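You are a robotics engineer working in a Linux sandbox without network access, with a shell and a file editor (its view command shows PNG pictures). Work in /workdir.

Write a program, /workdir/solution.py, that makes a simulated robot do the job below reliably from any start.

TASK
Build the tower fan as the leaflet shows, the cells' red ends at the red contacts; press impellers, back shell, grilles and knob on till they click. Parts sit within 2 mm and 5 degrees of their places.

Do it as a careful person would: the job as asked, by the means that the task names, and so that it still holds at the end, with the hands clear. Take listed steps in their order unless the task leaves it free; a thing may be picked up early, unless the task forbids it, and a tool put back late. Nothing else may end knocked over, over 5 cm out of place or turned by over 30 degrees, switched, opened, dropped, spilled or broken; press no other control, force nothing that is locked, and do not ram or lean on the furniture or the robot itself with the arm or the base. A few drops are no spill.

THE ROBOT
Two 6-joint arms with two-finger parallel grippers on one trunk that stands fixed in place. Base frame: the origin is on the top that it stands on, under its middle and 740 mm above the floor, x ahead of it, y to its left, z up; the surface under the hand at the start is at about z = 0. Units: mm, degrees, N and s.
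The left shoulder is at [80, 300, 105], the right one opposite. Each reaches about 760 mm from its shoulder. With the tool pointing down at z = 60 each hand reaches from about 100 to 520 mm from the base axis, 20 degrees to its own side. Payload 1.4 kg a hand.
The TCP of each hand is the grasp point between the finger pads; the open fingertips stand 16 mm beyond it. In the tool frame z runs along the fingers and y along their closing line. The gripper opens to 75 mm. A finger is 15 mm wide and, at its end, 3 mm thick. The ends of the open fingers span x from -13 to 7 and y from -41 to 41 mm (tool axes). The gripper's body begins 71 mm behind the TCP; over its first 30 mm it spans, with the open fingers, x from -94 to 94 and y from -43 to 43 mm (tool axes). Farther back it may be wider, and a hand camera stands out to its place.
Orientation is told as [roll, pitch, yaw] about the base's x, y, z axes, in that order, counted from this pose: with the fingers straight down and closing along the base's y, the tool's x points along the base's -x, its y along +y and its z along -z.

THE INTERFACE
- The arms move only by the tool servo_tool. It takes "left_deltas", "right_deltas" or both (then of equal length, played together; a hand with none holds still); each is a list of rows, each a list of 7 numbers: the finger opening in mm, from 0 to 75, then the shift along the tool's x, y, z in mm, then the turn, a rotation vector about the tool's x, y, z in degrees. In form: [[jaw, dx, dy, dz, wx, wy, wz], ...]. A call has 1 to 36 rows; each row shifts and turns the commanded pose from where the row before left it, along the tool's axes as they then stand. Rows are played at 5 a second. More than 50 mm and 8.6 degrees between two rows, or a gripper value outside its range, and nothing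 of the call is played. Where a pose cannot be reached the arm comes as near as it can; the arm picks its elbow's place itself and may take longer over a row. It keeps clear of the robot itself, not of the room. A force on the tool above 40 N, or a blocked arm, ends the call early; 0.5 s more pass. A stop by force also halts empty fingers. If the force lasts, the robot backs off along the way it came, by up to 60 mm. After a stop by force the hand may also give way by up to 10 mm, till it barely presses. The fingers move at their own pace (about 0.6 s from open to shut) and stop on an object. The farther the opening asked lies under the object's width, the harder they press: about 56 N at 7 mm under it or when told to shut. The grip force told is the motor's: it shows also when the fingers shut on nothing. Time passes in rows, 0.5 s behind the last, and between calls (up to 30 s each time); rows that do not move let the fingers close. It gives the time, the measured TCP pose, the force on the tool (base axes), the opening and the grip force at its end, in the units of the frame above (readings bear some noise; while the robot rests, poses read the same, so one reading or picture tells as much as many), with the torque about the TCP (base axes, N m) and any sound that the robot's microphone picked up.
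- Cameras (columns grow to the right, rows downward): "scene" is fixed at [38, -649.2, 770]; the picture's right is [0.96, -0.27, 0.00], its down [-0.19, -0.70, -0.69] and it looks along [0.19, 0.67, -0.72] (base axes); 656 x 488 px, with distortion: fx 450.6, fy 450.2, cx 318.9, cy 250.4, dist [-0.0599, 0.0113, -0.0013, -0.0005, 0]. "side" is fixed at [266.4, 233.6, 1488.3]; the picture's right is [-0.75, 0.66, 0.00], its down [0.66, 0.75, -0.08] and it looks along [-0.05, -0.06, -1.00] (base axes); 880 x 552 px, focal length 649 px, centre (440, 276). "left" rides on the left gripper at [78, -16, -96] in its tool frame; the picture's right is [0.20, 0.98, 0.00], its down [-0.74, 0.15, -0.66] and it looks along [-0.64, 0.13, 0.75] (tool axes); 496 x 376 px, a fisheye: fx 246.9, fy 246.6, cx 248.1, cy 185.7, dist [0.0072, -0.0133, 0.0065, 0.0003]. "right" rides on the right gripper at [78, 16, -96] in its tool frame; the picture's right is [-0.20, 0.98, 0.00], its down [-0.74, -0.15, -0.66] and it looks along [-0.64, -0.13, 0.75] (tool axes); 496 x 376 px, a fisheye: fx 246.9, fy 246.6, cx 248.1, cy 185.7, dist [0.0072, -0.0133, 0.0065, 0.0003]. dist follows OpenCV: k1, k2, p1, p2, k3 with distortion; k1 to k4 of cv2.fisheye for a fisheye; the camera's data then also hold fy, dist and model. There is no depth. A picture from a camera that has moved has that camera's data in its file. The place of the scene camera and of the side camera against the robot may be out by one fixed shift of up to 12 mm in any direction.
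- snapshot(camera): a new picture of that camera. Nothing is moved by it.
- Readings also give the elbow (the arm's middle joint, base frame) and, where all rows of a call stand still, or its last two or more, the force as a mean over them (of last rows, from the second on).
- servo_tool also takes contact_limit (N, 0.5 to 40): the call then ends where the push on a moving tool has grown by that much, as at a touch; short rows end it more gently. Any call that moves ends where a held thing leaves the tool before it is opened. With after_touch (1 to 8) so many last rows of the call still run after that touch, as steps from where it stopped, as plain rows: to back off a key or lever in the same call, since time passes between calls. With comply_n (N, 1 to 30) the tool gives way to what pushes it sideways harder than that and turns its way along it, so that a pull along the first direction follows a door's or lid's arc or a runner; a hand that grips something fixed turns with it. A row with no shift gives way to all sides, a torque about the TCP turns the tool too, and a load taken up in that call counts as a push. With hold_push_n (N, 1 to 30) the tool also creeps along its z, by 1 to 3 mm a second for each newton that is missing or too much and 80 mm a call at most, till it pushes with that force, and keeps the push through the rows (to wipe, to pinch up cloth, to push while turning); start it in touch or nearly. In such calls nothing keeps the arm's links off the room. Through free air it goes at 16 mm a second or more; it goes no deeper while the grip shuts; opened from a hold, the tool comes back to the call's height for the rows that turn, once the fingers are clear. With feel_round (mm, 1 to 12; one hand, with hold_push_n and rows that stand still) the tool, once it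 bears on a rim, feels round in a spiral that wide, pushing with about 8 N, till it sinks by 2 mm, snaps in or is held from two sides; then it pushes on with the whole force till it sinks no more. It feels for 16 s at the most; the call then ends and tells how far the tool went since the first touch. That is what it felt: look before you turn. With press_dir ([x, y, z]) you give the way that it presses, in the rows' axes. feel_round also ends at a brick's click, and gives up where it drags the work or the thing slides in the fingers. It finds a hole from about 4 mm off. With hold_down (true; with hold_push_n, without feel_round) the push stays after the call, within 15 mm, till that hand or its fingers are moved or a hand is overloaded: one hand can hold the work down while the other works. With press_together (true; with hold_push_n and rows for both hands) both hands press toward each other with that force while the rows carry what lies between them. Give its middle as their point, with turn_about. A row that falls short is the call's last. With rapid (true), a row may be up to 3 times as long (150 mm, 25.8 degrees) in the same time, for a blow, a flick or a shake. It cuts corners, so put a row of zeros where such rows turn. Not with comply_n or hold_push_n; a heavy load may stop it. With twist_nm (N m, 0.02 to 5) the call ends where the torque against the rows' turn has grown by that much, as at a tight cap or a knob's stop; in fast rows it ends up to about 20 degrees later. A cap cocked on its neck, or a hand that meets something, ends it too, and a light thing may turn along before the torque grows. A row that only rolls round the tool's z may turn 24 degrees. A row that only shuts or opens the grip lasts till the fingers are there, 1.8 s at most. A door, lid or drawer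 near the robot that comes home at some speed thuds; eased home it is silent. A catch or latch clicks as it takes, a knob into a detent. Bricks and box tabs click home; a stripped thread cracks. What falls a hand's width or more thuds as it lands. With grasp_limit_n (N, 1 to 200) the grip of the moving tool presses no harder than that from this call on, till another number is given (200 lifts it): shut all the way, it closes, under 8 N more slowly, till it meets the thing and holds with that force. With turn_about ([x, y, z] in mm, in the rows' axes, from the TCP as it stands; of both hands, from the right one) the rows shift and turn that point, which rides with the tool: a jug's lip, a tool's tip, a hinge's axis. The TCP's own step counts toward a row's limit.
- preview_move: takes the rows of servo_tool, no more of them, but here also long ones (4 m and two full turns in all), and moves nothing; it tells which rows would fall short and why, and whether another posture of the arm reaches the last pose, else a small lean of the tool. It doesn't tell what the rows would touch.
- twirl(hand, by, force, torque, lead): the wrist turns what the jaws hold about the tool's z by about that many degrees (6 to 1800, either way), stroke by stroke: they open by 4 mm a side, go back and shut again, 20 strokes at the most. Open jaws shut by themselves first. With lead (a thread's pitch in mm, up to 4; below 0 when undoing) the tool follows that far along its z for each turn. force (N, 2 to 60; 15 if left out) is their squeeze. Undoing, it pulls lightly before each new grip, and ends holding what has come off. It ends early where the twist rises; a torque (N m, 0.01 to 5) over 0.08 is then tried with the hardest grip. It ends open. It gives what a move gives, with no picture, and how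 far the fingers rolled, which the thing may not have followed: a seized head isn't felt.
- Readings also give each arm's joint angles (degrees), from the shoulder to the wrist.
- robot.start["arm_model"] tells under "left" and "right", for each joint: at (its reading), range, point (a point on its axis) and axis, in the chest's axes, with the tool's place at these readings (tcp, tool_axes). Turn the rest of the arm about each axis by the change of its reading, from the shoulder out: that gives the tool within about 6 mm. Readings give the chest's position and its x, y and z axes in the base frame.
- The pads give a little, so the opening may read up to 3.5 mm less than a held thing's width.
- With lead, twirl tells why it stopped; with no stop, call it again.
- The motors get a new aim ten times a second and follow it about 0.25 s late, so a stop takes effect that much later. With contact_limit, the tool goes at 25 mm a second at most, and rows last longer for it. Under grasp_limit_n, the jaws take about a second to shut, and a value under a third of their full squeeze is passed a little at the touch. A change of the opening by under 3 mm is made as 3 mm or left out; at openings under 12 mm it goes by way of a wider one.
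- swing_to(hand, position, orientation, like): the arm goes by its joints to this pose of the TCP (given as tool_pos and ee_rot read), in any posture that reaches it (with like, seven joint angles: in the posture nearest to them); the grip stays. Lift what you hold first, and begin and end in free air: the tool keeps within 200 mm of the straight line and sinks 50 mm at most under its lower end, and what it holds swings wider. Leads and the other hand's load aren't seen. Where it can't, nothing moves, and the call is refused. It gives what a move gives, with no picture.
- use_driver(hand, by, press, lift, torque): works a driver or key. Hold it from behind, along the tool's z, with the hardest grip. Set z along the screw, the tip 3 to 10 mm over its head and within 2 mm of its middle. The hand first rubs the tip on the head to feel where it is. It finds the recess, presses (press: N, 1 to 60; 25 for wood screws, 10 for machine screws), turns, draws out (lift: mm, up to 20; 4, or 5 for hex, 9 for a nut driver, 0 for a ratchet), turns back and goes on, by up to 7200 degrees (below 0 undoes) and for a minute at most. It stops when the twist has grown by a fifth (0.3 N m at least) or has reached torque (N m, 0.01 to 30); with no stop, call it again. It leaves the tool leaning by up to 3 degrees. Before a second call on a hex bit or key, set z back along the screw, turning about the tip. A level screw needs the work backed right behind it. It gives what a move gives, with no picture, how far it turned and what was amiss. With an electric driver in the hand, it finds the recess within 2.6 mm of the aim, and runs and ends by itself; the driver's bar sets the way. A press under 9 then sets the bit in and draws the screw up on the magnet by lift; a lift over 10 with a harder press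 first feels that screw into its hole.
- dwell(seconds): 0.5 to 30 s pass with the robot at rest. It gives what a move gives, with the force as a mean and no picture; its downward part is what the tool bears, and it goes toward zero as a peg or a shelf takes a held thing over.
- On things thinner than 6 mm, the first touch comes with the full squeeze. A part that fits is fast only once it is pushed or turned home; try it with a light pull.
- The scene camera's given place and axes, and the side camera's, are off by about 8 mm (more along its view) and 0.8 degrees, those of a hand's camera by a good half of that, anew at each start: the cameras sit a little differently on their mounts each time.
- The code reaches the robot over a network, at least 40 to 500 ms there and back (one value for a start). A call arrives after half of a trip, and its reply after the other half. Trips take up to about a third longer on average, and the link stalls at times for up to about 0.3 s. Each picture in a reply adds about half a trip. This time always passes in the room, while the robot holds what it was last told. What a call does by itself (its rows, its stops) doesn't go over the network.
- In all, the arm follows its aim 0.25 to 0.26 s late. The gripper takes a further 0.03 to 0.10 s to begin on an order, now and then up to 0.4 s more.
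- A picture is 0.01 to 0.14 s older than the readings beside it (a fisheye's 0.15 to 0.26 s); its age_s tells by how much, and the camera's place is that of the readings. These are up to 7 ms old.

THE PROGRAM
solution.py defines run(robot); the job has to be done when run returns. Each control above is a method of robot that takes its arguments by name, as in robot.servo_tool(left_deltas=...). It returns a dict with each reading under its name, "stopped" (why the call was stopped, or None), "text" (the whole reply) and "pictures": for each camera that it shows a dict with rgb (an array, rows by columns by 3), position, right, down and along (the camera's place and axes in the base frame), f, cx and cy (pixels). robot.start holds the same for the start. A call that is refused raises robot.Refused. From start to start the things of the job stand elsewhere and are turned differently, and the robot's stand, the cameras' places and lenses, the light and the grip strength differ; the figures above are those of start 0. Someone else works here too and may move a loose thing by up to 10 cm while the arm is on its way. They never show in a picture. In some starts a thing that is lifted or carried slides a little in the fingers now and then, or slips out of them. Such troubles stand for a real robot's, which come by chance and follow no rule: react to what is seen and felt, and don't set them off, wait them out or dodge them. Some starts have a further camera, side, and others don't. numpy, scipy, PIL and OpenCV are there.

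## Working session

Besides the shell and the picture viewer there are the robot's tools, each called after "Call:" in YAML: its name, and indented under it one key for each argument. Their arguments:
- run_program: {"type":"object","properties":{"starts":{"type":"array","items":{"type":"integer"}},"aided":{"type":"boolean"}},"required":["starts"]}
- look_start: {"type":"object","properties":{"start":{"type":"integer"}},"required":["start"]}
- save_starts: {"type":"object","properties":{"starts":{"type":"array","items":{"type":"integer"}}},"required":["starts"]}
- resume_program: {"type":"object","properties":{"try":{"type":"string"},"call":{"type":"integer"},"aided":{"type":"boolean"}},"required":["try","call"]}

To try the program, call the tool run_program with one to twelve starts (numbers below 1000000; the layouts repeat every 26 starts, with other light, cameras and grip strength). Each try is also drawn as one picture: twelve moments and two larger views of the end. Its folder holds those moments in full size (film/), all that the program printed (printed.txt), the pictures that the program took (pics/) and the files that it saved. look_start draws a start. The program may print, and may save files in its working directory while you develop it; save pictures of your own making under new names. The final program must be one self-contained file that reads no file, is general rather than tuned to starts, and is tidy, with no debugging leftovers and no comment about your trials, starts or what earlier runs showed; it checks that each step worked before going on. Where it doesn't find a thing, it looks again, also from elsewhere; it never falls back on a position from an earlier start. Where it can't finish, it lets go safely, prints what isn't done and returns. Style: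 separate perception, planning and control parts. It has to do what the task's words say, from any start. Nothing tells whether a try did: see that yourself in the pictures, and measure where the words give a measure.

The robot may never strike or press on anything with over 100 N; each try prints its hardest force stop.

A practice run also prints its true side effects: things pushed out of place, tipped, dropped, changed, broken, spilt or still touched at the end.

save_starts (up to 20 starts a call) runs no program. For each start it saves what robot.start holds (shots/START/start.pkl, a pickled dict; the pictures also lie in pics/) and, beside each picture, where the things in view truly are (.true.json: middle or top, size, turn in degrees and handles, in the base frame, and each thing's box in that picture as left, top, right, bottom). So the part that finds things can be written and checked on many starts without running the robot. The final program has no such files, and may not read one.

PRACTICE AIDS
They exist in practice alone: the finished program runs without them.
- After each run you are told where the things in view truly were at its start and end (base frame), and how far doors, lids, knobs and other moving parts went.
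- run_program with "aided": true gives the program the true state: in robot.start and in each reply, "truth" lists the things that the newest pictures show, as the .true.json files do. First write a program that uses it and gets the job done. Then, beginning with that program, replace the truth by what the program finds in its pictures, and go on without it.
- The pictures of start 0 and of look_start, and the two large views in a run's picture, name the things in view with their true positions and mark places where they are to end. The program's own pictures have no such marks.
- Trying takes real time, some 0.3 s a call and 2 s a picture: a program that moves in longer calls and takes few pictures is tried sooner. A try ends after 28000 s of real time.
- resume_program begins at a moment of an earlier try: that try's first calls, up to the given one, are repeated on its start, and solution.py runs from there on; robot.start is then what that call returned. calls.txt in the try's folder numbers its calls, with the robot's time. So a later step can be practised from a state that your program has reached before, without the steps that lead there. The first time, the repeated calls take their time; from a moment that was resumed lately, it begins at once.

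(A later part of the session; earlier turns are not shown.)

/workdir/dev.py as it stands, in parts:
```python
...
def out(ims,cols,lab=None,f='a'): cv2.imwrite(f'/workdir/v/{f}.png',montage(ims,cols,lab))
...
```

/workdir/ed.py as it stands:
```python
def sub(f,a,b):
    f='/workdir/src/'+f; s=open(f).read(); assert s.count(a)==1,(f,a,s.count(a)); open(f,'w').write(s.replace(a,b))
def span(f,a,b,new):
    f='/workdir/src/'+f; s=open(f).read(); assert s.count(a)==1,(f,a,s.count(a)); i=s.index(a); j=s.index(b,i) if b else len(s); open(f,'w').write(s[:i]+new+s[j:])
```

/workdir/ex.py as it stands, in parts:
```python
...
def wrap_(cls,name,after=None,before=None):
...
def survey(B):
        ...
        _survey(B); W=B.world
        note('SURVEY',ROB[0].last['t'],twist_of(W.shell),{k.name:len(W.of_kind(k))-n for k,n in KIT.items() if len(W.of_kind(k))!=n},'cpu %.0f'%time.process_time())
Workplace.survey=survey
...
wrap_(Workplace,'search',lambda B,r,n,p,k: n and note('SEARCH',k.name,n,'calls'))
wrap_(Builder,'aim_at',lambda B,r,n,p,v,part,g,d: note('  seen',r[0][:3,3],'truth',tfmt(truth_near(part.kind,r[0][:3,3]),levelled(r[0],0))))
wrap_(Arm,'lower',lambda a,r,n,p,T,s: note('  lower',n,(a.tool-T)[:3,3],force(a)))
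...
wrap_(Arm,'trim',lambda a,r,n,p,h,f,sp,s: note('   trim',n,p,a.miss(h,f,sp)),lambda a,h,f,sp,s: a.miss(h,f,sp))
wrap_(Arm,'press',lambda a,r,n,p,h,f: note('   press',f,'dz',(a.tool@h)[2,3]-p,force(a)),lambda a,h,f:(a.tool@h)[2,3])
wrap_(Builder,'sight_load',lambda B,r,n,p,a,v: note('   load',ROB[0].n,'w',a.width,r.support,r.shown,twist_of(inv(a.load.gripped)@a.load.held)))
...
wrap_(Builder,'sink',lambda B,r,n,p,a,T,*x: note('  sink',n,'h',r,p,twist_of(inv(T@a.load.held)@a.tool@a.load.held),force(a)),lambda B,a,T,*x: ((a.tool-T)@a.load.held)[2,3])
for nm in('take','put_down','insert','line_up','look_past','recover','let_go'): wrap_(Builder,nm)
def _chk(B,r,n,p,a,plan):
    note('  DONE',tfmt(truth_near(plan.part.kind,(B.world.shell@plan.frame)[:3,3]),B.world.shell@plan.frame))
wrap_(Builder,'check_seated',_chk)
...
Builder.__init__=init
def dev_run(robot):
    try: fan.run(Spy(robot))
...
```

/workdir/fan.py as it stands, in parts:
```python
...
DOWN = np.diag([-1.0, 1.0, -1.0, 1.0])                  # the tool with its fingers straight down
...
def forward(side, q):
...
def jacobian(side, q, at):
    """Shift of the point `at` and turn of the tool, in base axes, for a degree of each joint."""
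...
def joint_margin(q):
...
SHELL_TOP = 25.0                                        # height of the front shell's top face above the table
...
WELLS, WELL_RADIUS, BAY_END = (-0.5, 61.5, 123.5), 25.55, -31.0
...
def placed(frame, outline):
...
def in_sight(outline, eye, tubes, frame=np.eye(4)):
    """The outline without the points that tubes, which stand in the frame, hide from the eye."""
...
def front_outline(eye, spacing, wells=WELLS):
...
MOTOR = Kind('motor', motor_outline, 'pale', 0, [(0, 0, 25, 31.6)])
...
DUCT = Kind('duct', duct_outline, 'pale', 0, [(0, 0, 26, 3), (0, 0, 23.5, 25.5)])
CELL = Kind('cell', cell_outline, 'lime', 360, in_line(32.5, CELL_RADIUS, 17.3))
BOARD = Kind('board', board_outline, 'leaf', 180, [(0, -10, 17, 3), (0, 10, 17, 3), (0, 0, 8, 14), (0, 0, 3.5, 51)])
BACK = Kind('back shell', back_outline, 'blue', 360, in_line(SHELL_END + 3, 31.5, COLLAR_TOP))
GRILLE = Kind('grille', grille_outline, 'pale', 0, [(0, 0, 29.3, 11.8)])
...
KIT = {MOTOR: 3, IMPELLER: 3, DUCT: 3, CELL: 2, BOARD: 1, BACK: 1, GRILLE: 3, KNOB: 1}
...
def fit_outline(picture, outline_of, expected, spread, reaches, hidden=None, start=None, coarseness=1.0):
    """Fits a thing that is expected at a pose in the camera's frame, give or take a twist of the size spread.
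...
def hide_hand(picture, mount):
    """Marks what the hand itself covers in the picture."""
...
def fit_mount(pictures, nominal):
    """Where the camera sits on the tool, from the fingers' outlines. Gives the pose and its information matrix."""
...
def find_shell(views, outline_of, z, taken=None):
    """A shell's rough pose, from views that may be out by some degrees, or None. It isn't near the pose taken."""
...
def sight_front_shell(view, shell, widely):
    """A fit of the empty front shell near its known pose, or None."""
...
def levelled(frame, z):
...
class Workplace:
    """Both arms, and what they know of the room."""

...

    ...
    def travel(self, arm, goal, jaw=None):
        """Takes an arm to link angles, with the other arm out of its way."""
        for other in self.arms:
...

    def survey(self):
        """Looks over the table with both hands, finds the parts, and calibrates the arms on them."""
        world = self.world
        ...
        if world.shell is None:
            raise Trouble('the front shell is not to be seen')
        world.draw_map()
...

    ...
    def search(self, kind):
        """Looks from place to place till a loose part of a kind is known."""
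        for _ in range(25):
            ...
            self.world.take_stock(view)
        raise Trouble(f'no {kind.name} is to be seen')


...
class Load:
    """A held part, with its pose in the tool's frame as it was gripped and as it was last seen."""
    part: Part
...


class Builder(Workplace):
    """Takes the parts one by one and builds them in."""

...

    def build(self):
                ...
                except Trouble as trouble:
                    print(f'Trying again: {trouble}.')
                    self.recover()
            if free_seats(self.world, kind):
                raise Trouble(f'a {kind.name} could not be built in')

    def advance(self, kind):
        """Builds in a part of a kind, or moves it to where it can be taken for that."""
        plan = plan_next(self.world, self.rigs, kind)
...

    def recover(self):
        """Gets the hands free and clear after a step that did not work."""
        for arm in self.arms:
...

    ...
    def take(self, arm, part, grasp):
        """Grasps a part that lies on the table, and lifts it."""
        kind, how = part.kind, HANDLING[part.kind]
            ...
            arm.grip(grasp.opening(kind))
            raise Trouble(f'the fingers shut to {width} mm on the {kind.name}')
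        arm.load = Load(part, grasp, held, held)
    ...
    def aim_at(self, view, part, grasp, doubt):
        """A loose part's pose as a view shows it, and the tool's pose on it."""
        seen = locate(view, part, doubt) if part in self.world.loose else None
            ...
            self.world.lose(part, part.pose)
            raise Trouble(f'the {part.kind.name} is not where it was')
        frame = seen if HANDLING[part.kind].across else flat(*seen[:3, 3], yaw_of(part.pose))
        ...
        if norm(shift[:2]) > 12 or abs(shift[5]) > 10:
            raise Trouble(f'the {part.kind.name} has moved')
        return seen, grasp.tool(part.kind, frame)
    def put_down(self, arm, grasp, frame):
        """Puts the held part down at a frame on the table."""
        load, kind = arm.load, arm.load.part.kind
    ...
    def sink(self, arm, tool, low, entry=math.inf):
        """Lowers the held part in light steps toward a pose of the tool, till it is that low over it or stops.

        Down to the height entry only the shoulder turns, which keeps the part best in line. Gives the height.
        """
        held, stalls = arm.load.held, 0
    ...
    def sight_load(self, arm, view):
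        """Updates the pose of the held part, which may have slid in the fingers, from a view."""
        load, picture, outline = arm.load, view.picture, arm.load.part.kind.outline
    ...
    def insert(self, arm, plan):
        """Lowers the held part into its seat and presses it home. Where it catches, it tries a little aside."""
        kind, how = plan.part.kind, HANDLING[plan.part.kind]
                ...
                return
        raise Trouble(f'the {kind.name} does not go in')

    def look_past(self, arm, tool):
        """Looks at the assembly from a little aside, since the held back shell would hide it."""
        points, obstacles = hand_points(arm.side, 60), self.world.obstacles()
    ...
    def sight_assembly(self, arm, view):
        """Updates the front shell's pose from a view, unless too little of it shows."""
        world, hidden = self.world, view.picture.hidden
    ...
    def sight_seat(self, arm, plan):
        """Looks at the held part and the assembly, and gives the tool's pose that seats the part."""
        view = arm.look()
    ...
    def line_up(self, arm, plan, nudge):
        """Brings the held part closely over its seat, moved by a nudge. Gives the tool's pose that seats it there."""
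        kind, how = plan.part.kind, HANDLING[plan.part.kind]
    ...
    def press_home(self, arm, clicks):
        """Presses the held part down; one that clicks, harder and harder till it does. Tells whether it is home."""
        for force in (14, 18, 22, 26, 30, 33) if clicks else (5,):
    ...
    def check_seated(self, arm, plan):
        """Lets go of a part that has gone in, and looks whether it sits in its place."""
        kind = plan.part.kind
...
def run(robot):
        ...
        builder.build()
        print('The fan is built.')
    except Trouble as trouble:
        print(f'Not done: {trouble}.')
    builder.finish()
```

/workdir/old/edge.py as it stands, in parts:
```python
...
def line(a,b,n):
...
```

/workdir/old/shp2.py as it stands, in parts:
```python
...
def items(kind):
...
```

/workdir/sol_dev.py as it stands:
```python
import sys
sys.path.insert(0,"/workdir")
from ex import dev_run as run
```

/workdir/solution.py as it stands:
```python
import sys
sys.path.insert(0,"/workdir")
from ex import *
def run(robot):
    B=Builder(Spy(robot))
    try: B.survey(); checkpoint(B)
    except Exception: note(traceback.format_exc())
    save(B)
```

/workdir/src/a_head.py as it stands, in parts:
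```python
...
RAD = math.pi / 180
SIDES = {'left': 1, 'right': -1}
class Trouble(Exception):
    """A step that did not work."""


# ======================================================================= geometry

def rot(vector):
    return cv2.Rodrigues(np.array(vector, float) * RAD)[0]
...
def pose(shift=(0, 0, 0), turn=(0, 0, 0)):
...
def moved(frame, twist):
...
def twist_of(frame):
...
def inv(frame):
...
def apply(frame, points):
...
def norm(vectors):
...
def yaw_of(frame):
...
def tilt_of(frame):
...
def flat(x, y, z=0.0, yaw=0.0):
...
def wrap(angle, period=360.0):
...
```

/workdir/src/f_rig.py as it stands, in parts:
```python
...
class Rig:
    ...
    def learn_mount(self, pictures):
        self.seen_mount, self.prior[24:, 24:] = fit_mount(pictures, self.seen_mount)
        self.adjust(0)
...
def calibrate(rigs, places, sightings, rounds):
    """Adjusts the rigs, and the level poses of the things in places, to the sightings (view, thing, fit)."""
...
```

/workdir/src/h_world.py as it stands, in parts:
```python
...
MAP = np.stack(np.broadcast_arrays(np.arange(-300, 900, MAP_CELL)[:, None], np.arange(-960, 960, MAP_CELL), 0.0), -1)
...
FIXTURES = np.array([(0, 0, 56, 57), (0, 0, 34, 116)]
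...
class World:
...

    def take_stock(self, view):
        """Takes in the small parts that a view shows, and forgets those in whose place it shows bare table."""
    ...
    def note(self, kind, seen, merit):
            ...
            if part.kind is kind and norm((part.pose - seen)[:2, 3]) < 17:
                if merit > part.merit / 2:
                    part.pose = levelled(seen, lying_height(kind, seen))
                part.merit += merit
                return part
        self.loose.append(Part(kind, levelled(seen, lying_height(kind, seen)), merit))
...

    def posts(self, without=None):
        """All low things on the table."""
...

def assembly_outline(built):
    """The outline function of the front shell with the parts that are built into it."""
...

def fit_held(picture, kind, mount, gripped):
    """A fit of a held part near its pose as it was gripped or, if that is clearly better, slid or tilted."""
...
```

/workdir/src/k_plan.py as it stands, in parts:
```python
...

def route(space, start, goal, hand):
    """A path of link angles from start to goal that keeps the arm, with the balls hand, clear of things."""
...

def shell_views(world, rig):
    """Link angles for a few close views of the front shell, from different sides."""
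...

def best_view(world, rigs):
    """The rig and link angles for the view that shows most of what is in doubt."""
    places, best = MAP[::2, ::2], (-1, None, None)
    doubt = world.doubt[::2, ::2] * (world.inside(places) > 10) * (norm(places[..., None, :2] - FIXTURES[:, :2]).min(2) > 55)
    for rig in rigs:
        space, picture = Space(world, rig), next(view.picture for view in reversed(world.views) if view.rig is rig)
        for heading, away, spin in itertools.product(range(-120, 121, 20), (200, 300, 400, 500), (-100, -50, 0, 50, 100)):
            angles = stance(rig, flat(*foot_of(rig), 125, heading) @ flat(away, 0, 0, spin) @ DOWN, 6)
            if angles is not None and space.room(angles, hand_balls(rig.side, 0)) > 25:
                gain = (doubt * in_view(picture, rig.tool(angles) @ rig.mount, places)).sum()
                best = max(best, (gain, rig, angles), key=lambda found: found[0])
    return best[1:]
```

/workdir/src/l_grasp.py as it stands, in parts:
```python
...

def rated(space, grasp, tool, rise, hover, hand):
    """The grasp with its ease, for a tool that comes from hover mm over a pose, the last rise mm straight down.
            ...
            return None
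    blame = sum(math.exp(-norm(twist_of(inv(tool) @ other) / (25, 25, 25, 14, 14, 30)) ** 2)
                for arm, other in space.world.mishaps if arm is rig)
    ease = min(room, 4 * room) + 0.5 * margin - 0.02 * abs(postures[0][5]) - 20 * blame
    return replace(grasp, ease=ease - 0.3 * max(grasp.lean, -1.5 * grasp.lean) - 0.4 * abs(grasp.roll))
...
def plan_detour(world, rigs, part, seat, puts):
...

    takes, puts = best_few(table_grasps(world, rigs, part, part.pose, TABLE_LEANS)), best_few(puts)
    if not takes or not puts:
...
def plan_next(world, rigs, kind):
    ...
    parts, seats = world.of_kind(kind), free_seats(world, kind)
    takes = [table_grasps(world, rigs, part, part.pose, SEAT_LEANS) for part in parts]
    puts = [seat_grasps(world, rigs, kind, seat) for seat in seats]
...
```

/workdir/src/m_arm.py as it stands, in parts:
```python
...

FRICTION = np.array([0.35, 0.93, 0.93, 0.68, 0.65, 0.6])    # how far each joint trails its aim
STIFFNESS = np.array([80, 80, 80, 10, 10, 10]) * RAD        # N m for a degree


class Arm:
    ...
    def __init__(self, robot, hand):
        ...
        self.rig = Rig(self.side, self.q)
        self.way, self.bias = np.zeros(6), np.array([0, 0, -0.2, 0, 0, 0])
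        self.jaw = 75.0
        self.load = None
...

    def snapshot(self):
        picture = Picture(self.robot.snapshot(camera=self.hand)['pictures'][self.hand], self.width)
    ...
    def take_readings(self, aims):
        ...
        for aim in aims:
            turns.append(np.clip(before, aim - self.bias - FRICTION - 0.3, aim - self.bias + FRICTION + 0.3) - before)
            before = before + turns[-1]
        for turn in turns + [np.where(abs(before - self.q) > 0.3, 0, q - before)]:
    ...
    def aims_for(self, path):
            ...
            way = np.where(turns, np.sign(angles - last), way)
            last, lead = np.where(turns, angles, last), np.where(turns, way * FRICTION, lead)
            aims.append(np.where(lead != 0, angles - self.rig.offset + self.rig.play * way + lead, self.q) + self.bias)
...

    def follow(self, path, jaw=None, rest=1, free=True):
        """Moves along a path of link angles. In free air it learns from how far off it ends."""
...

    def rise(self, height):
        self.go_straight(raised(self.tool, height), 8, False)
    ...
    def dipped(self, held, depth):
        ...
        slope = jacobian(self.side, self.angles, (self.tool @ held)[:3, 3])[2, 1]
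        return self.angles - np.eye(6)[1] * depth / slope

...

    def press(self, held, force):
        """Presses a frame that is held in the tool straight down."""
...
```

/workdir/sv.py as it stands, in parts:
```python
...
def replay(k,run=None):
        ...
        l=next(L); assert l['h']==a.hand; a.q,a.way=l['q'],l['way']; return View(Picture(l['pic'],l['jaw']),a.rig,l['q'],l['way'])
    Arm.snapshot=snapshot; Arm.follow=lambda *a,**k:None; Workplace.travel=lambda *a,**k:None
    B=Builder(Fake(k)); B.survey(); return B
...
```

View /workdir/v/a.png

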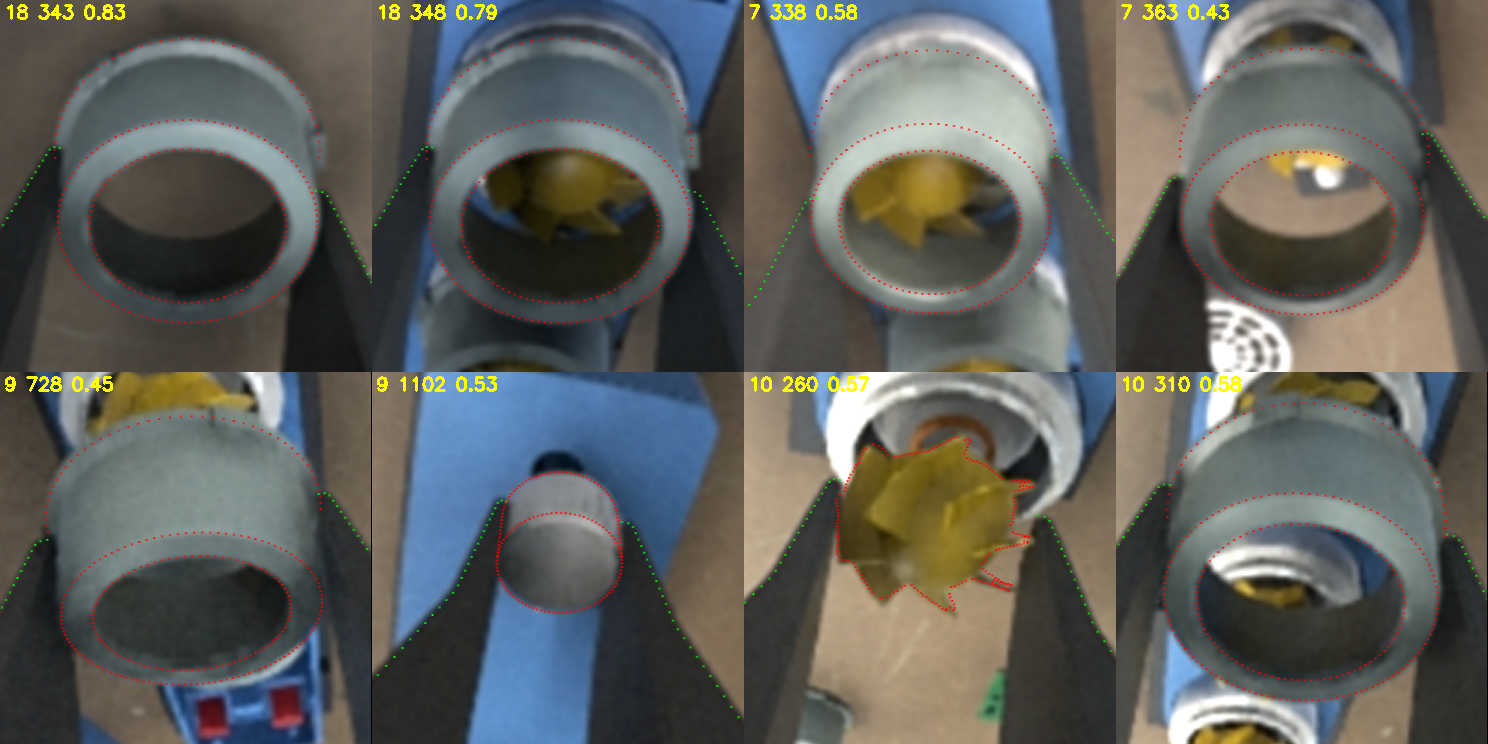

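```bash
cd /workdir && python3 - <<'E'
from ed import *
# ---------------- world
span('h_world.py','def assembly_outline(built):','def fit_held(','''def built_outline(part, outline_of, eye, spacing):
    """A built-in part's outline in the front shell's frame."""
    return placed(part.pose, outline_of(apply(inv(part.pose), eye), spacing))


def unhidden(rows, eye, built):
    """An outline in the front shell's frame, without what the shell and the parts in it hide."""
    closed = any(part.kind is BACK for part in built)
    rows = rows[rows[:, 2] > -4]
    for part in built:
        for x, y, radius, top in part.kind.bodies if not closed or part.kind is GRILLE else []:
            rows = in_sight(rows, eye, [(-1, radius - 0.3, 0.5, top - 0.8)], part.pose @ flat(x, y))
    return rows


def assembly_outline(built):
    """The outline function of the front shell with the parts that are built into it."""
    def free_of(kind):
        return [x for x in WELLS if not any(p.kind is kind and abs(p.pose[0, 3] - x) < 20 for p in built)]

    def outline(eye, spacing):
        back = [part for part in built if part.kind is BACK]
        if back:
            shown = [part for part in built if part.kind is GRILLE]
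            rows = [built_outline(back[0], functools.partial(back_outline, collars=free_of(GRILLE)), eye, spacing)]
        else:
            shown = [part for part in built if part.kind in (DUCT, BOARD)
                     or part.kind is MOTOR and any(abs(part.pose[0, 3] - x) < 20 for x in free_of(DUCT))]
            rows = [front_outline(eye, spacing, free_of(MOTOR))]
        return unhidden(np.vstack(rows + [built_outline(part, part.kind.outline, eye, spacing) for part in shown]), eye, built)

    return outline


def fit_seated(view, shell, part, built):
    """A fit of a part that should sit at its pose in the shell, beside others that are built in."""
    others = [other for other in built if part.kind is not BACK and norm((other.pose - part.pose)[:2, 3]) > 10]

    def outline(eye, spacing):
        eye = apply(part.pose, eye)
        return placed(inv(part.pose), unhidden(built_outline(part, part.kind.outline, eye, spacing), eye, others))

    return fit_outline(view.picture, outline, inv(view.camera) @ shell @ part.pose, (1, 1, 2, 1, 1, 5), (7, 5, 4, 3, 2, 2))


''')
sub('h_world.py','''                if merit > part.merit / 2:
                    part.pose = levelled(seen, lying_height(kind, seen))
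''','''                if merit > part.merit / 2:
                    turns = round(wrap(yaw_of(part.pose) - yaw_of(seen)) / (kind.period or 360))
                    part.pose = levelled(seen @ flat(0, 0, 0, turns * kind.period), lying_height(kind, seen))
''')
sub('h_world.py','''    def posts(self, without=None):''','''    def lacks(self, kind):
        """Whether fewer parts of a kind are well known than the fan needs."""
        return sum(part.kind is kind and part.merit > 0.45 for part in self.loose + self.built) < KIT[kind]

    def blame(self, rig, tool):
        """How like a pose of an arm's tool is to those where a step did not work."""
        return sum(math.exp(-norm(twist_of(inv(tool) @ other) / (25, 25, 25, 14, 14, 30)) ** 2)
                   for blamed, other in self.mishaps if blamed is rig)

    def posts(self, without=None):''')
sub('l_grasp.py','''    blame = sum(math.exp(-norm(twist_of(inv(tool) @ other) / (25, 25, 25, 14, 14, 30)) ** 2)
                for arm, other in space.world.mishaps if arm is rig)
''','')
sub('l_grasp.py','- 20 * blame','- 20 * space.world.blame(rig, tool)')
sub('l_grasp.py','def rated(space','''def grasp_frame(kind, frame):
    """The frame that the grasps of a part on the table are counted in."""
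    return frame if HANDLING[kind].across else flat(*frame[:3, 3])


def rated(space''')
sub('l_grasp.py','table_grasps(world, rigs, part, part.pose, TABLE_LEANS)), best_few(puts)','table_grasps(world, rigs, part, grasp_frame(part.kind, part.pose), TABLE_LEANS))\n    puts = best_few(puts)')
sub('l_grasp.py','takes, puts = best_few','takes = best_few')
sub('l_grasp.py','table_grasps(world, rigs, part, part.pose, SEAT_LEANS)','table_grasps(world, rigs, part, grasp_frame(kind, part.pose), SEAT_LEANS)')
# ---------------- routes
span('k_plan.py','def route(space','def shell_views','''def routes(space, start, goal, hand):
    """Paths of link angles from start to goal that keep the arm, with the balls hand, clear of things."""
    def room(path):
        return min(space.room(angles, hand) for angles in path)

    def drawn_in(angles, share):
        return np.concatenate([angles[:1], angles[1:4] + share * (FOLDED - angles[1:4]), angles[4:]])

    enough, tight = min(16, room([start]) - 1, room([goal]) - 1), []
    for share, extra in itertools.product((0, 0.4, 0.8), (0, 25, 50, 80)):
        height = TRAVEL_HEIGHT + hand[:, 2].max() + extra
        corners = [lifted(space.rig, drawn_in(angles, share), height) for angles in (start, goal)]
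        path = [lifted(space.rig, angles, height) for angles in between(*corners, 6)]
        path = between(start, corners[0]) + path + between(corners[1], goal, 4)
        lack = enough - room(path)
        if lack <= 0:
            yield path
        else:
            tight.append((lack, path))
    yield from (path for _, path in sorted(tight, key=lambda found: found[0])[:2])


''')
span('k_plan.py','def best_view(',None,'''def best_view(world, rigs):
    """The rig and link angles for the view that shows most of what is in doubt."""
    places, best = MAP[::2, ::2], (-1, None, None)
    weak = sum(norm(MAP - part.pose[:3, 3]) < 50 for part in world.loose if part.merit < 0.45)
    doubt = (world.doubt * (1 + 10 * weak))[::2, ::2] * (world.inside(places) > 10)
    doubt *= norm(places[..., None, :2] - FIXTURES[:, :2]).min(2) > 55
    for rig in rigs:
        space, picture = Space(world, rig), next(view.picture for view in reversed(world.views) if view.rig is rig)
        for heading, away, spin in itertools.product(range(-120, 121, 20), (200, 300, 400, 500), (-100, -50, 0, 50, 100)):
            angles = stance(rig, flat(*foot_of(rig), 125, heading) @ flat(away, 0, 0, spin) @ DOWN, 6)
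            if angles is not None and space.room(angles, hand_balls(rig.side, 0)) > 25:
                tool = rig.tool(angles)
                gain = (doubt * in_view(picture, tool @ rig.mount, places)).sum() * (world.blame(rig, tool) < 0.5)
                best = max(best, (gain, rig, angles), key=lambda found: found[0])
    return best[1:]


''')
sub('a_head.py','''    """A step that did not work."""
''','''    """A step that did not work."""


class Displaced(Trouble):
    """A thing is not where it was."""
''')
# ---------------- arm
sub('m_arm.py','''FRICTION = np.array([0.35, 0.93, 0.93, 0.68, 0.65, 0.6])    # how far each joint trails its aim
STIFFNESS = np.array([80, 80, 80, 10, 10, 10]) * RAD        # N m for a degree
''','''STIFFNESS = np.array([80, 80, 80, 10, 10, 10]) * RAD    # N m for a degree
SHOULDER_ALONE = np.eye(6)[1]
''')
sub('m_arm.py','''        self.way, self.bias = np.zeros(6), np.array([0, 0, -0.2, 0, 0, 0])
''','''        self.way = np.zeros(6)
        self.bias, self.drag = np.array([0, -0.1, -0.12, -0.05, 0, 0]), np.array([0.36, 0.78, 0.93, 0.74, 0.7, 0.6])
''')
sub('m_arm.py','''    def snapshot(self):''','''    def friction(self, q):
        """How far each joint trails its aim. The shoulder does so the more, the farther it leans out."""
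        return self.drag + SHOULDER_ALONE * 0.82 * max(-0.3, math.sin(q[1] * RAD))

    def snapshot(self):''')
sub('m_arm.py','''            turns.append(np.clip(before, aim - self.bias - FRICTION - 0.3, aim - self.bias + FRICTION + 0.3) - before)
''','''            band = self.friction(aim) + 0.3
            turns.append(np.clip(before, aim - self.bias - band, aim - self.bias + band) - before)
''')
sub('m_arm.py','np.where(turns, way * FRICTION, lead)','np.where(turns, way * self.friction(angles), lead)')
span('m_arm.py','    def follow(self','    def rise(','''    def reaches(self, path):
        """Whether the robot would let the arm go all along a path of link angles."""
        aims = self.aims_for(path)[::-math.ceil(len(path) / 36)][::-1]
        tools = [self.aim] + [forward(self.side, aim) for aim in aims]
        rows = [[self.jaw] + twist_of(inv(before) @ tool).round(5).tolist() for before, tool in itertools.pairwise(tools)]
        return not any('fall short' in key for key in self.robot.preview_move(**{self.hand + '_deltas': rows}))

    def follow(self, path, jaw=None, rest=1, free=True, force=0.0):
        """Moves along a path of link angles, and bears down with a force. In free air it learns from where it ends."""
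        start, aims = self.angles, [aim + self.bearing_down(force) for aim in self.aims_for(path)]
        self.send(aims + aims[-1:] * rest, jaw)
        if free and rest:
            run = path[-1] - (path[-3] if len(path) > 2 else start)
            miss = (abs(run) > 0.5) * np.clip(path[-1] - self.angles, -0.5, 0.5)
            self.bias = np.clip(self.bias + 0.12 * miss, -0.6, 0.6)
            self.drag = np.clip(self.drag + 0.05 * miss * np.sign(run), 0.2, 1.3)

    def go_straight(self, tool, step=12, free=True, force=0.0):
        path = straight(self.rig, self.tool, tool, step)
        if len(path) > 2 and not self.reaches(path):
            raise Trouble(f'the robot is in the way of its {self.hand} arm')
        self.follow(path, free=free, force=force)

''')
sub('m_arm.py','self.angles - np.eye(6)[1] * depth / slope','self.angles - SHOULDER_ALONE * depth / slope')
span('m_arm.py','    def press(self',None,'''    def bearing_down(self, force):
        """How far beyond the joints their aims must lie for the hand, or what it holds, to press down with a force."""
        at = (self.tool @ self.load.held if self.load else self.tool)[:3, 3]
        return -force * jacobian(self.side, self.angles, at)[2] / RAD / 1000 / STIFFNESS

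    def press(self, force):
        lead = np.sign(self.sinking()) * (abs(self.sinking()) > 0.02) * self.friction(self.q) / 2
        self.send([self.q + self.bias + lead + self.bearing_down(force)] * 3)


''')
E
cat > src/n_job.py <<'E'
# ================================================= control: moving and looking about

SCAN = np.array([[10, 7, 95, 72, 60, 95], [-14, 8, 84, 74, 79, 85], [20, 8, 92, 75, 90, 20], [-4, 10, 90, 84, 106, -32],
                 [14, -12, 125, 83, 138, -80], [29, -13, 127, 74, 136, -103]], float)


class Workplace:
    """Both arms, and what they know of the room."""

    def __init__(self, robot):
        self.world = World()
        self.arms = [Arm(robot, hand) for hand in SIDES]
        self.rigs = [arm.rig for arm in self.arms]
        self.parked = set()

    def arm_of(self, rig):
        return self.arms[self.rigs.index(rig)]

    @contextlib.contextmanager
    def minding(self, rig, tool):
        """Remembers a pose of the tool if the step that goes there doesn't work."""
        try:
            yield
        except Trouble as trouble:
            if not isinstance(trouble, Displaced):
                self.world.mishaps.append((rig, tool))
            raise

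    def cross(self, arm, goal, jaw, rest):
        hand = hand_balls(arm.side, round(max(jaw or 0, arm.width)))
        if arm.load:
            hand = np.vstack([hand, load_balls(arm.load.part.kind, arm.load.held)])
        paths = [] if goal is None else routes(Space(self.world, arm.rig), arm.angles, goal, hand)
        path = next(filter(arm.reaches, itertools.islice(paths, 5)), None)
        if path is None:
            raise Trouble(f'the {arm.hand} arm has no way to its place')
        arm.follow(path, jaw, rest)

    def park(self, arm):
        if arm not in self.parked:
            self.cross(arm, arm.rig.angles(parking(self.world, arm.side)[0], 0), None, 0)
            self.parked.add(arm)

    def travel(self, arm, goal, jaw=None):
        """Takes an arm to link angles, with the other arm out of its way."""
        for other in self.arms:
            if other is not arm:
                self.park(other)
        self.parked.discard(arm)
        self.cross(arm, goal, jaw, 2)

    def survey(self):
        """Looks over the table with both hands, finds the parts, and calibrates the arms on them."""
        world = self.world
        for turn in (0, 8, 16):
            if world.shell is None:
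                for arm in self.arms:
                    self.scan(arm, SCAN - (turn, turn / 2, 0, 0, 0, 0))
                world.shell = find_shell(world.views, front_outline, SHELL_TOP)
        if world.shell is None:
            raise Trouble('the front shell is not to be seen')
        world.draw_map()
        self.calibrate_on_shell(True)
        self.calibrate_on_shell(False)
        for arm in self.arms:
            world.views += self.views_of_shell(arm)
        sightings = self.calibrate_on_shell(False)
        for _ in range(2):
            world.start_over()
            for view in world.views:
                world.take_stock(view)
            calibrate_on_parts(world, self.rigs, sightings)
        world.draw_map()
        for _ in range(6):
            if any(world.lacks(kind) for kind in KIT):
                self.look_further()

    def scan(self, arm, postures):
        """Looks round from high up, and sees from the fingers, open and shut, how the camera sits on the hand."""
        views = []
        for count, goal in enumerate(postures):
            path = [lifted(arm.rig, angles, 125) for angles in between(arm.angles, goal, 6)]
            arm.follow(path + [goal], 0 if count % 2 else 75, rest=2)
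            views.append(arm.snapshot())
        arm.rig.learn_mount([view.picture for view in views[:5]])
        for view in views:
            hide_hand(view.picture, arm.rig.mount)
        self.world.views += views

    def views_of_shell(self, arm):
        views = []
        for goal in shell_views(self.world, arm.rig):
            with contextlib.suppress(Trouble):
                self.travel(arm, goal, 0)
                views.append(arm.look())
        return views

    def calibrate_on_shell(self, widely):
        world = self.world
        sightings = [(view, 'shell', fit) for view in world.views
                     for fit in [sight_front_shell(view, world.shell, widely)] if fit]
        places = {'shell': world.shell}
        calibrate(self.rigs, places, sightings, 5)
        world.shell = places['shell']
        return sightings

    def look_further(self):
        """Looks where parts are likeliest to lie unseen."""
        rig, goal = best_view(self.world, self.rigs)
        with contextlib.suppress(Trouble), self.minding(rig, rig.tool(goal)):
            self.travel(self.arm_of(rig), goal, 0)
            view = self.arm_of(rig).look()
            self.world.seek_back_shell([view])
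            self.world.take_stock(view)

    def search(self, kind):
        """Looks from place to place till a loose part of a kind is known."""
        for _ in range(30):
            if self.world.of_kind(kind):
                return
            self.look_further()
        raise Trouble(f'no {kind.name} is to be seen')


# ================================================================== control: the job

NUDGES = [(0, 0), (1, 0), (-1, 0), (0, 1), (0, -1), (1.6, 0.8), (-1.6, -0.8), (1.6, -0.8), (-1.6, 0.8)]
SEATED = 2.6                                            # a part that is no higher over its seat has gone in


@dataclass
class Load:
    """A held part, with its pose in the tool's frame as it was gripped and as it was last seen."""
    part: Part
    grasp: Grasp
    gripped: np.ndarray
    held: np.ndarray


class Builder(Workplace):
    """Takes the parts one by one and builds them in."""

    def __init__(self, robot):
        super().__init__(robot)
        self.shell = None                               # the front shell's pose as the working arm last saw it

    def build(self):
        self.survey()
        for kind, count in KIT.items():
            for _ in range(7 + 5 * count):
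                if free_seats(self.world, kind):
                    self.search(kind)
                    try:
                        self.advance(kind)
                    except Trouble as trouble:
                        print(f'Trying again: {trouble}.')
                        self.recover()
            if free_seats(self.world, kind):
                raise Trouble(f'a {kind.name} could not be built in')

    def advance(self, kind):
        """Builds in a part of a kind, or moves it to where it can be taken for that."""
        plan = plan_next(self.world, self.rigs, kind)
        if plan is None:
            for part in self.world.of_kind(kind):
                self.world.lose(part, part.pose)
            raise Trouble(f'no arm can take a {kind.name} where it seems to lie')
        rig, arm = plan.take.rig, self.arm_of(plan.take.rig)
        with self.minding(rig, plan.take.tool(kind, grasp_frame(kind, plan.part.pose))):
            self.take(arm, plan.part, plan.take)
        with self.minding(rig, plan.put.tool(kind, self.world.shell @ plan.frame if plan.seated else plan.frame)):
            if plan.seated:
                self.insert(arm, plan)
                self.check_seated(arm, plan)
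            else:
                self.put_down(arm, plan.put, plan.frame)

    def recover(self):
        """Gets the hands free and clear after a step that did not work."""
        for arm in self.arms:
            for _ in range(4):
                with contextlib.suppress(Trouble):
                    self.clear(arm)
                    break
            else:
                raise Trouble(f'the {arm.hand} hand does not get clear')

    def clear(self, arm):
        if arm.load and arm.width < HANDLING[arm.load.part.kind].width - 7:
            self.world.lose(arm.load.part, levelled(arm.tool, 0))
            arm.load = None
        if arm not in self.parked and arm.tool[2, 3] < 115:
            arm.rise(min(55, 120 - arm.tool[2, 3]))
        if arm.load:
            self.put_down(arm, arm.load.grasp, grasp_frame(arm.load.part.kind, arm.load.part.pose))

    def finish(self):
        for arm in self.arms:
            with contextlib.suppress(Trouble):
                self.clear(arm)
            with contextlib.suppress(Trouble):
                self.park(arm)

    # ------------------------------------------------------------ on the table

    def take(self, arm, part, grasp):
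        """Grasps a part that lies on the table, and lifts it."""
        kind, how, planned = part.kind, HANDLING[part.kind], grasp_frame(part.kind, part.pose)
        self.travel(arm, stance(arm.rig, raised(grasp.tool(kind, planned), HOVER)), grasp.opening(kind))
        view = arm.look()
        self.world.take_stock(view)
        seen, tool = self.aim_at(view, part, grasp, planned, 18)
        fresh = rated_on_table(Space(self.world, arm.rig, part), grasp, kind, grasp_frame(kind, part.pose))
        if fresh is None or fresh.ease < min(grasp.ease - 10, EASY):
            raise Displaced(f'there is less room round the {kind.name} than it seemed')
        arm.go_straight(raised(tool, APPROACH), 15)
        seen, tool = self.aim_at(arm.look(), part, grasp, planned, 4)
        arm.lower(tool, 1.3 if kind is CELL else 2)
        held = inv(arm.tool) @ seen @ grasp.rolled
        held[1, 3] = 0
        arm.grip(0)
        width = arm.width
        if abs(width - how.width) > 3.5:
            arm.grip(grasp.opening(kind))
            raise Trouble(f'the fingers shut to {width} mm on the {kind.name}')
        arm.load = Load(part, grasp, held, held)
        self.world.loose.remove(part)
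        arm.rise(25)
        self.sight_load(arm, arm.look())

    def aim_at(self, view, part, grasp, planned, doubt):
        """A loose part's pose as a view shows it, and the tool's pose on it."""
        seen = locate(view, part, doubt) if part in self.world.loose else None
        if seen is None:
            self.world.lose(part, part.pose)
            raise Displaced(f'the {part.kind.name} is not where it was')
        part.pose = levelled(seen, lying_height(part.kind, seen))
        frame = grasp_frame(part.kind, seen)
        shift = twist_of(inv(planned) @ frame)
        if norm(shift[:2]) > 20 or abs(shift[5]) > 10:
            raise Displaced(f'the {part.kind.name} has moved')
        return seen, grasp.tool(part.kind, frame)

    def put_down(self, arm, grasp, frame):
        """Puts the held part down at a frame on the table."""
        load, kind = arm.load, arm.load.part.kind
        self.travel(arm, stance(arm.rig, raised(grasp.placing(kind, load.held, frame), 35)))
        self.sight_load(arm, arm.look())
        tool = grasp.placing(kind, load.held, frame)
        arm.go_straight(raised(tool, 7), 10)
        self.sink(arm, tool, -1.5)
        load.part.pose = levelled(arm.tool @ load.held @ inv(grasp.rolled), frame[2, 3])
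        self.world.loose.append(load.part)
        self.let_go(arm, grasp.opening(kind))

    def sink(self, arm, tool, low, entry=math.inf):
        """Lowers the held part in light steps toward a pose of the tool, till it is that low over it or stops.

        Down to the height entry only the shoulder turns, which keeps the part best in line. Gives the height.
        """
        held, stalls = arm.load.held, 0
        height = ((arm.tool - tool) @ held)[2, 3]
        while height > low and stalls < 3:
            if height > entry - 1.5 > 0:
                arm.follow([arm.dipped(held, max(4, height - entry + 2.5))], rest=2, free=False, force=2.5 * stalls)
            else:
                arm.go_straight(raised(tool, height - 4), 2.5, False, 2.5 * stalls)
            height, before = ((arm.tool - tool) @ held)[2, 3], height
            stalls = stalls + 1 if before - height < 1 else 0
        return height

    def let_go(self, arm, jaw):
        arm.grip(jaw)
        arm.load = None
        arm.rise(40)

    def sight_load(self, arm, view):
        """Updates the pose of the held part, which may have slid in the fingers, from a view."""
        load, kind = arm.load, arm.load.part.kind
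        if arm.width < HANDLING[kind].width - 7:
            raise Displaced(f'the {kind.name} has slipped out')
        fit = fit_held(view.picture, kind, arm.rig.mount, load.gripped)
        load.held = arm.rig.mount @ fit.seen_at
        return fit

    # ------------------------------------------------------------ in the shell

    def insert(self, arm, plan):
        """Lowers the held part into its seat and presses it home. Where it catches, it tries a little aside."""
        kind, how = plan.part.kind, HANDLING[plan.part.kind]
        self.shell = self.world.shell
        tool = raised(plan.put.placing(kind, arm.load.held, self.shell @ plan.frame), how.clear)
        if kind is BACK:
            self.look_past(arm, tool)
        self.travel(arm, stance(arm.rig, raised(tool, 12)))
        tool = self.sight_seat(arm, plan)
        slide = inv(arm.load.gripped) @ arm.load.held
        if slide[2, 3] < -4.5 or tilt_of(slide) > 4:
            raise Displaced(f'the {kind.name} has slid in the fingers')
        arm.go_straight(raised(tool, how.clear), 5)
        arm.settle(raised(tool, how.clear))
        arm.clicked = False
        for nudge in NUDGES:
            if (arm.tool - tool)[2, 3] < how.entry + 2:
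                arm.go_straight(raised(tool, how.entry + 9), 6, False)
            if not 2 < (arm.tool - tool)[2, 3] - how.entry < 7:
                arm.go_straight(raised(tool, how.entry + 4.5), 6)
            tool = self.line_up(arm, plan, nudge)
            if self.sink(arm, tool, 1, how.entry) < SEATED + how.clicks and self.press_home(arm, plan):
                return
        raise Trouble(f'the {kind.name} does not go in')

    def look_past(self, arm, tool):
        """Looks at the assembly from a little aside, since the held back shell would hide it."""
        space, hand = Space(self.world, arm.rig), hand_balls(arm.side, 60)
        sides = [stance(arm.rig, pose(side * 50 * self.shell[:3, 1]) @ raised(tool, 4)) for side in (-1, 1)]
        self.travel(arm, max((angles for angles in sides if angles is not None), default=None,
                             key=lambda angles: min(20, space.room(angles, hand)) + min(10, joint_margin(angles))))
        view = arm.look()
        self.sight_load(arm, view)
        self.sight_assembly(arm, view)

    def sight_assembly(self, arm, view):
        """Updates the front shell's pose from a view, unless too little of it shows."""
        world, hidden = self.world, view.picture.hidden
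        if arm.load:
            hidden = hiding(view.picture, arm.load.part.kind, inv(arm.rig.mount) @ arm.load.held)
        fit = fit_outline(view.picture, assembly_outline(world.built), inv(view.camera) @ world.shell,
                          (2, 2, 1, 0.4, 0.4, 0.5), (8, 6, 4, 3, 2, 2), hidden)
        if fit.shown > 0.1 and fit.support > 0.6:
            self.shell = view.camera @ fit.seen_at
            world.shell = moved(world.shell, twist_of(inv(world.shell) @ self.shell) * (0.2, 0.2, 0, 0, 0, 0.2))
        return fit

    def sight_seat(self, arm, plan):
        """Looks at the held part and the assembly, and gives the tool's pose that seats the part."""
        view = arm.look()
        self.sight_load(arm, view)
        self.sight_assembly(arm, view)
        return plan.put.placing(plan.part.kind, arm.load.held, self.shell @ plan.frame)

    def line_up(self, arm, plan, nudge):
        """Brings the held part closely over its seat, moved by a nudge. Gives the tool's pose that seats it there."""
        kind, how = plan.part.kind, HANDLING[plan.part.kind]
        span = max(math.hypot(x, y) + radius for x, y, radius, _ in kind.bodies) if how.across else 0
        for _ in range(4):
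            tool = pose(self.shell[:3, :2] @ nudge) @ self.sight_seat(arm, plan)
            held = arm.load.held
            entry = raised(tool, how.entry) @ held
            if norm(arm.miss(held, entry, span)) < how.slack:
                break
            arm.trim(held, entry, span, 0.75 * how.slack)
        return tool

    def press_home(self, arm, plan):
        """Presses the held part down; one that clicks, harder and harder till it does. Tells whether it is home."""
        clicks = HANDLING[plan.part.kind].clicks
        for force in (14, 18, 22, 26, 30, 33) if clicks else (5,):
            if not arm.clicked:
                arm.press(force)
        arm.relax()
        tool = self.sight_seat(arm, plan)
        return arm.clicked if clicks else ((arm.tool - tool) @ arm.load.held)[2, 3] < SEATED

    def check_seated(self, arm, plan):
        """Lets go of a part that has gone in, and looks whether it sits in its place."""
        kind, world = plan.part.kind, self.world
        turned = flat(*plan.frame[:3, 3], yaw_of(inv(self.shell) @ arm.tool @ arm.load.held))
        part = Part(kind, plan.frame if HANDLING[kind].across else turned)
        world.built.append(part)
        self.let_go(arm, arm.width + (7 if kind is CELL else 11))
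        view = arm.look()
        self.sight_assembly(arm, view)
        fit = fit_seated(view, self.shell, part, world.built)
        return fit, twist_of(inv(self.shell @ part.pose) @ view.camera @ fit.seen_at)


def run(robot):
    builder = Builder(robot)
    try:
        builder.build()
        print('The fan is built.')
    except Trouble as trouble:
        print(f'Not done: {trouble}.')
    builder.finish()
E
python3 - <<'E'
from ed import *
sub('h_world.py','''    def take_stock(self, view):''','''    def start_over(self):
        """Forgets the loose parts, and finds the back shell anew."""
        self.loose, self.doubt = [], np.ones(MAP.shape[:2])
        self.seek_back_shell(self.views)

    def seek_back_shell(self, views):
        back = find_shell(views, back_outline, 0, self.shell) if self.lacks(BACK) else None
        if back is not None:
            self.note(BACK, back, 9)

    def take_stock(self, view):''')
sub('f_rig.py','''        self.seen_mount, self.prior[24:, 24:] = fit_mount(pictures, self.seen_mount)''','''        self.seen_mount, self.prior[24:, 24:] = fit_mount(pictures, self.seen_mount)''')
s=open('/workdir/ex.py').read()
s=s.replace("wrap_(Builder,'aim_at',lambda B,r,n,p,v,part,g,d:","wrap_(Builder,'aim_at',lambda B,r,n,p,v,part,g,pl,d:")
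s=s.replace("wrap_(Arm,'press',lambda a,r,n,p,h,f: note('   press',f,'dz',(a.tool@h)[2,3]-p,force(a)),lambda a,h,f:(a.tool@h)[2,3])","wrap_(Arm,'press',lambda a,r,n,p,f: note('   press',f,'dz',(a.tool@a.load.held)[2,3]-p,force(a)),lambda a,f:(a.tool@a.load.held)[2,3])")
s=s.replace("note('  DONE',tfmt","note('  DONE',r[0].support,r[0].shown,r[1],tfmt")
s=s.replace("for nm in('take',","for nm in('press_home','take',")
s=s.replace("""            s.n+=1
""","""            s.n+=1
            if name=='preview_move':
                if any('fall short' in q for q in r): note('  PREVIEW',s.n,TAG[0],r['text'][:260].replace('\\n',' '))
                return r
""")
s=s.replace("{k.name:len(W.of_kind(k))-n","'n',ROB[0].n,{k.name:len(W.of_kind(k))-n")
s=s.replace("def dev_run(","""wrap_(Workplace,'look_further',lambda B,r,n,p: note('  further',n,[k.name for k in KIT if B.world.lacks(k)]))
_clear=Builder.clear
def clear(B,arm):
    try: _clear(B,arm)
    except Trouble as t: note('PRINT clear:',str(t)); raise
Builder.clear=clear
def dev_run(""")
open('/workdir/ex.py','w').write(s)
s=open('/workdir/sv.py').read()
s=s.replace("Workplace.travel=lambda *a,**k:None","Workplace.travel=lambda *a,**k:None; Workplace.look_further=lambda *a:None")
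open('/workdir/sv.py','w').write(s)
E
./build.sh; sed -i 's/|  STOP|/|  STOP|  PREVIEW|/' summ.sh; head -5 runs/013_start0/calls.txt; export OMP_NUM_THREADS=1; (python3 sv.py 6,10,3 & python3 sv.py 21,22,8; wait)
```

```text
1 4.5 s servo_tool
2 4.7 s snapshot
3 7.6 s servo_tool
4 7.8 s snapshot
5 13.6 s servo_tool
21 err 9 MISS [] EXTRA []
6 err 5 MISS [] EXTRA []
22 err 9 MISS [] EXTRA []
10 err 8 MISS [] EXTRA []
8 err 3 MISS [('cell', [541, 317]), ('motor', [46, 123])] EXTRA [('duct', [43.0, 123.0], np.float64(0.2))]
3 err 3 MISS [('motor', [48, 150])] EXTRA []
```

```bash
cd /workdir && cp sol_dev.py solution.py
```

```text
(no output)
```

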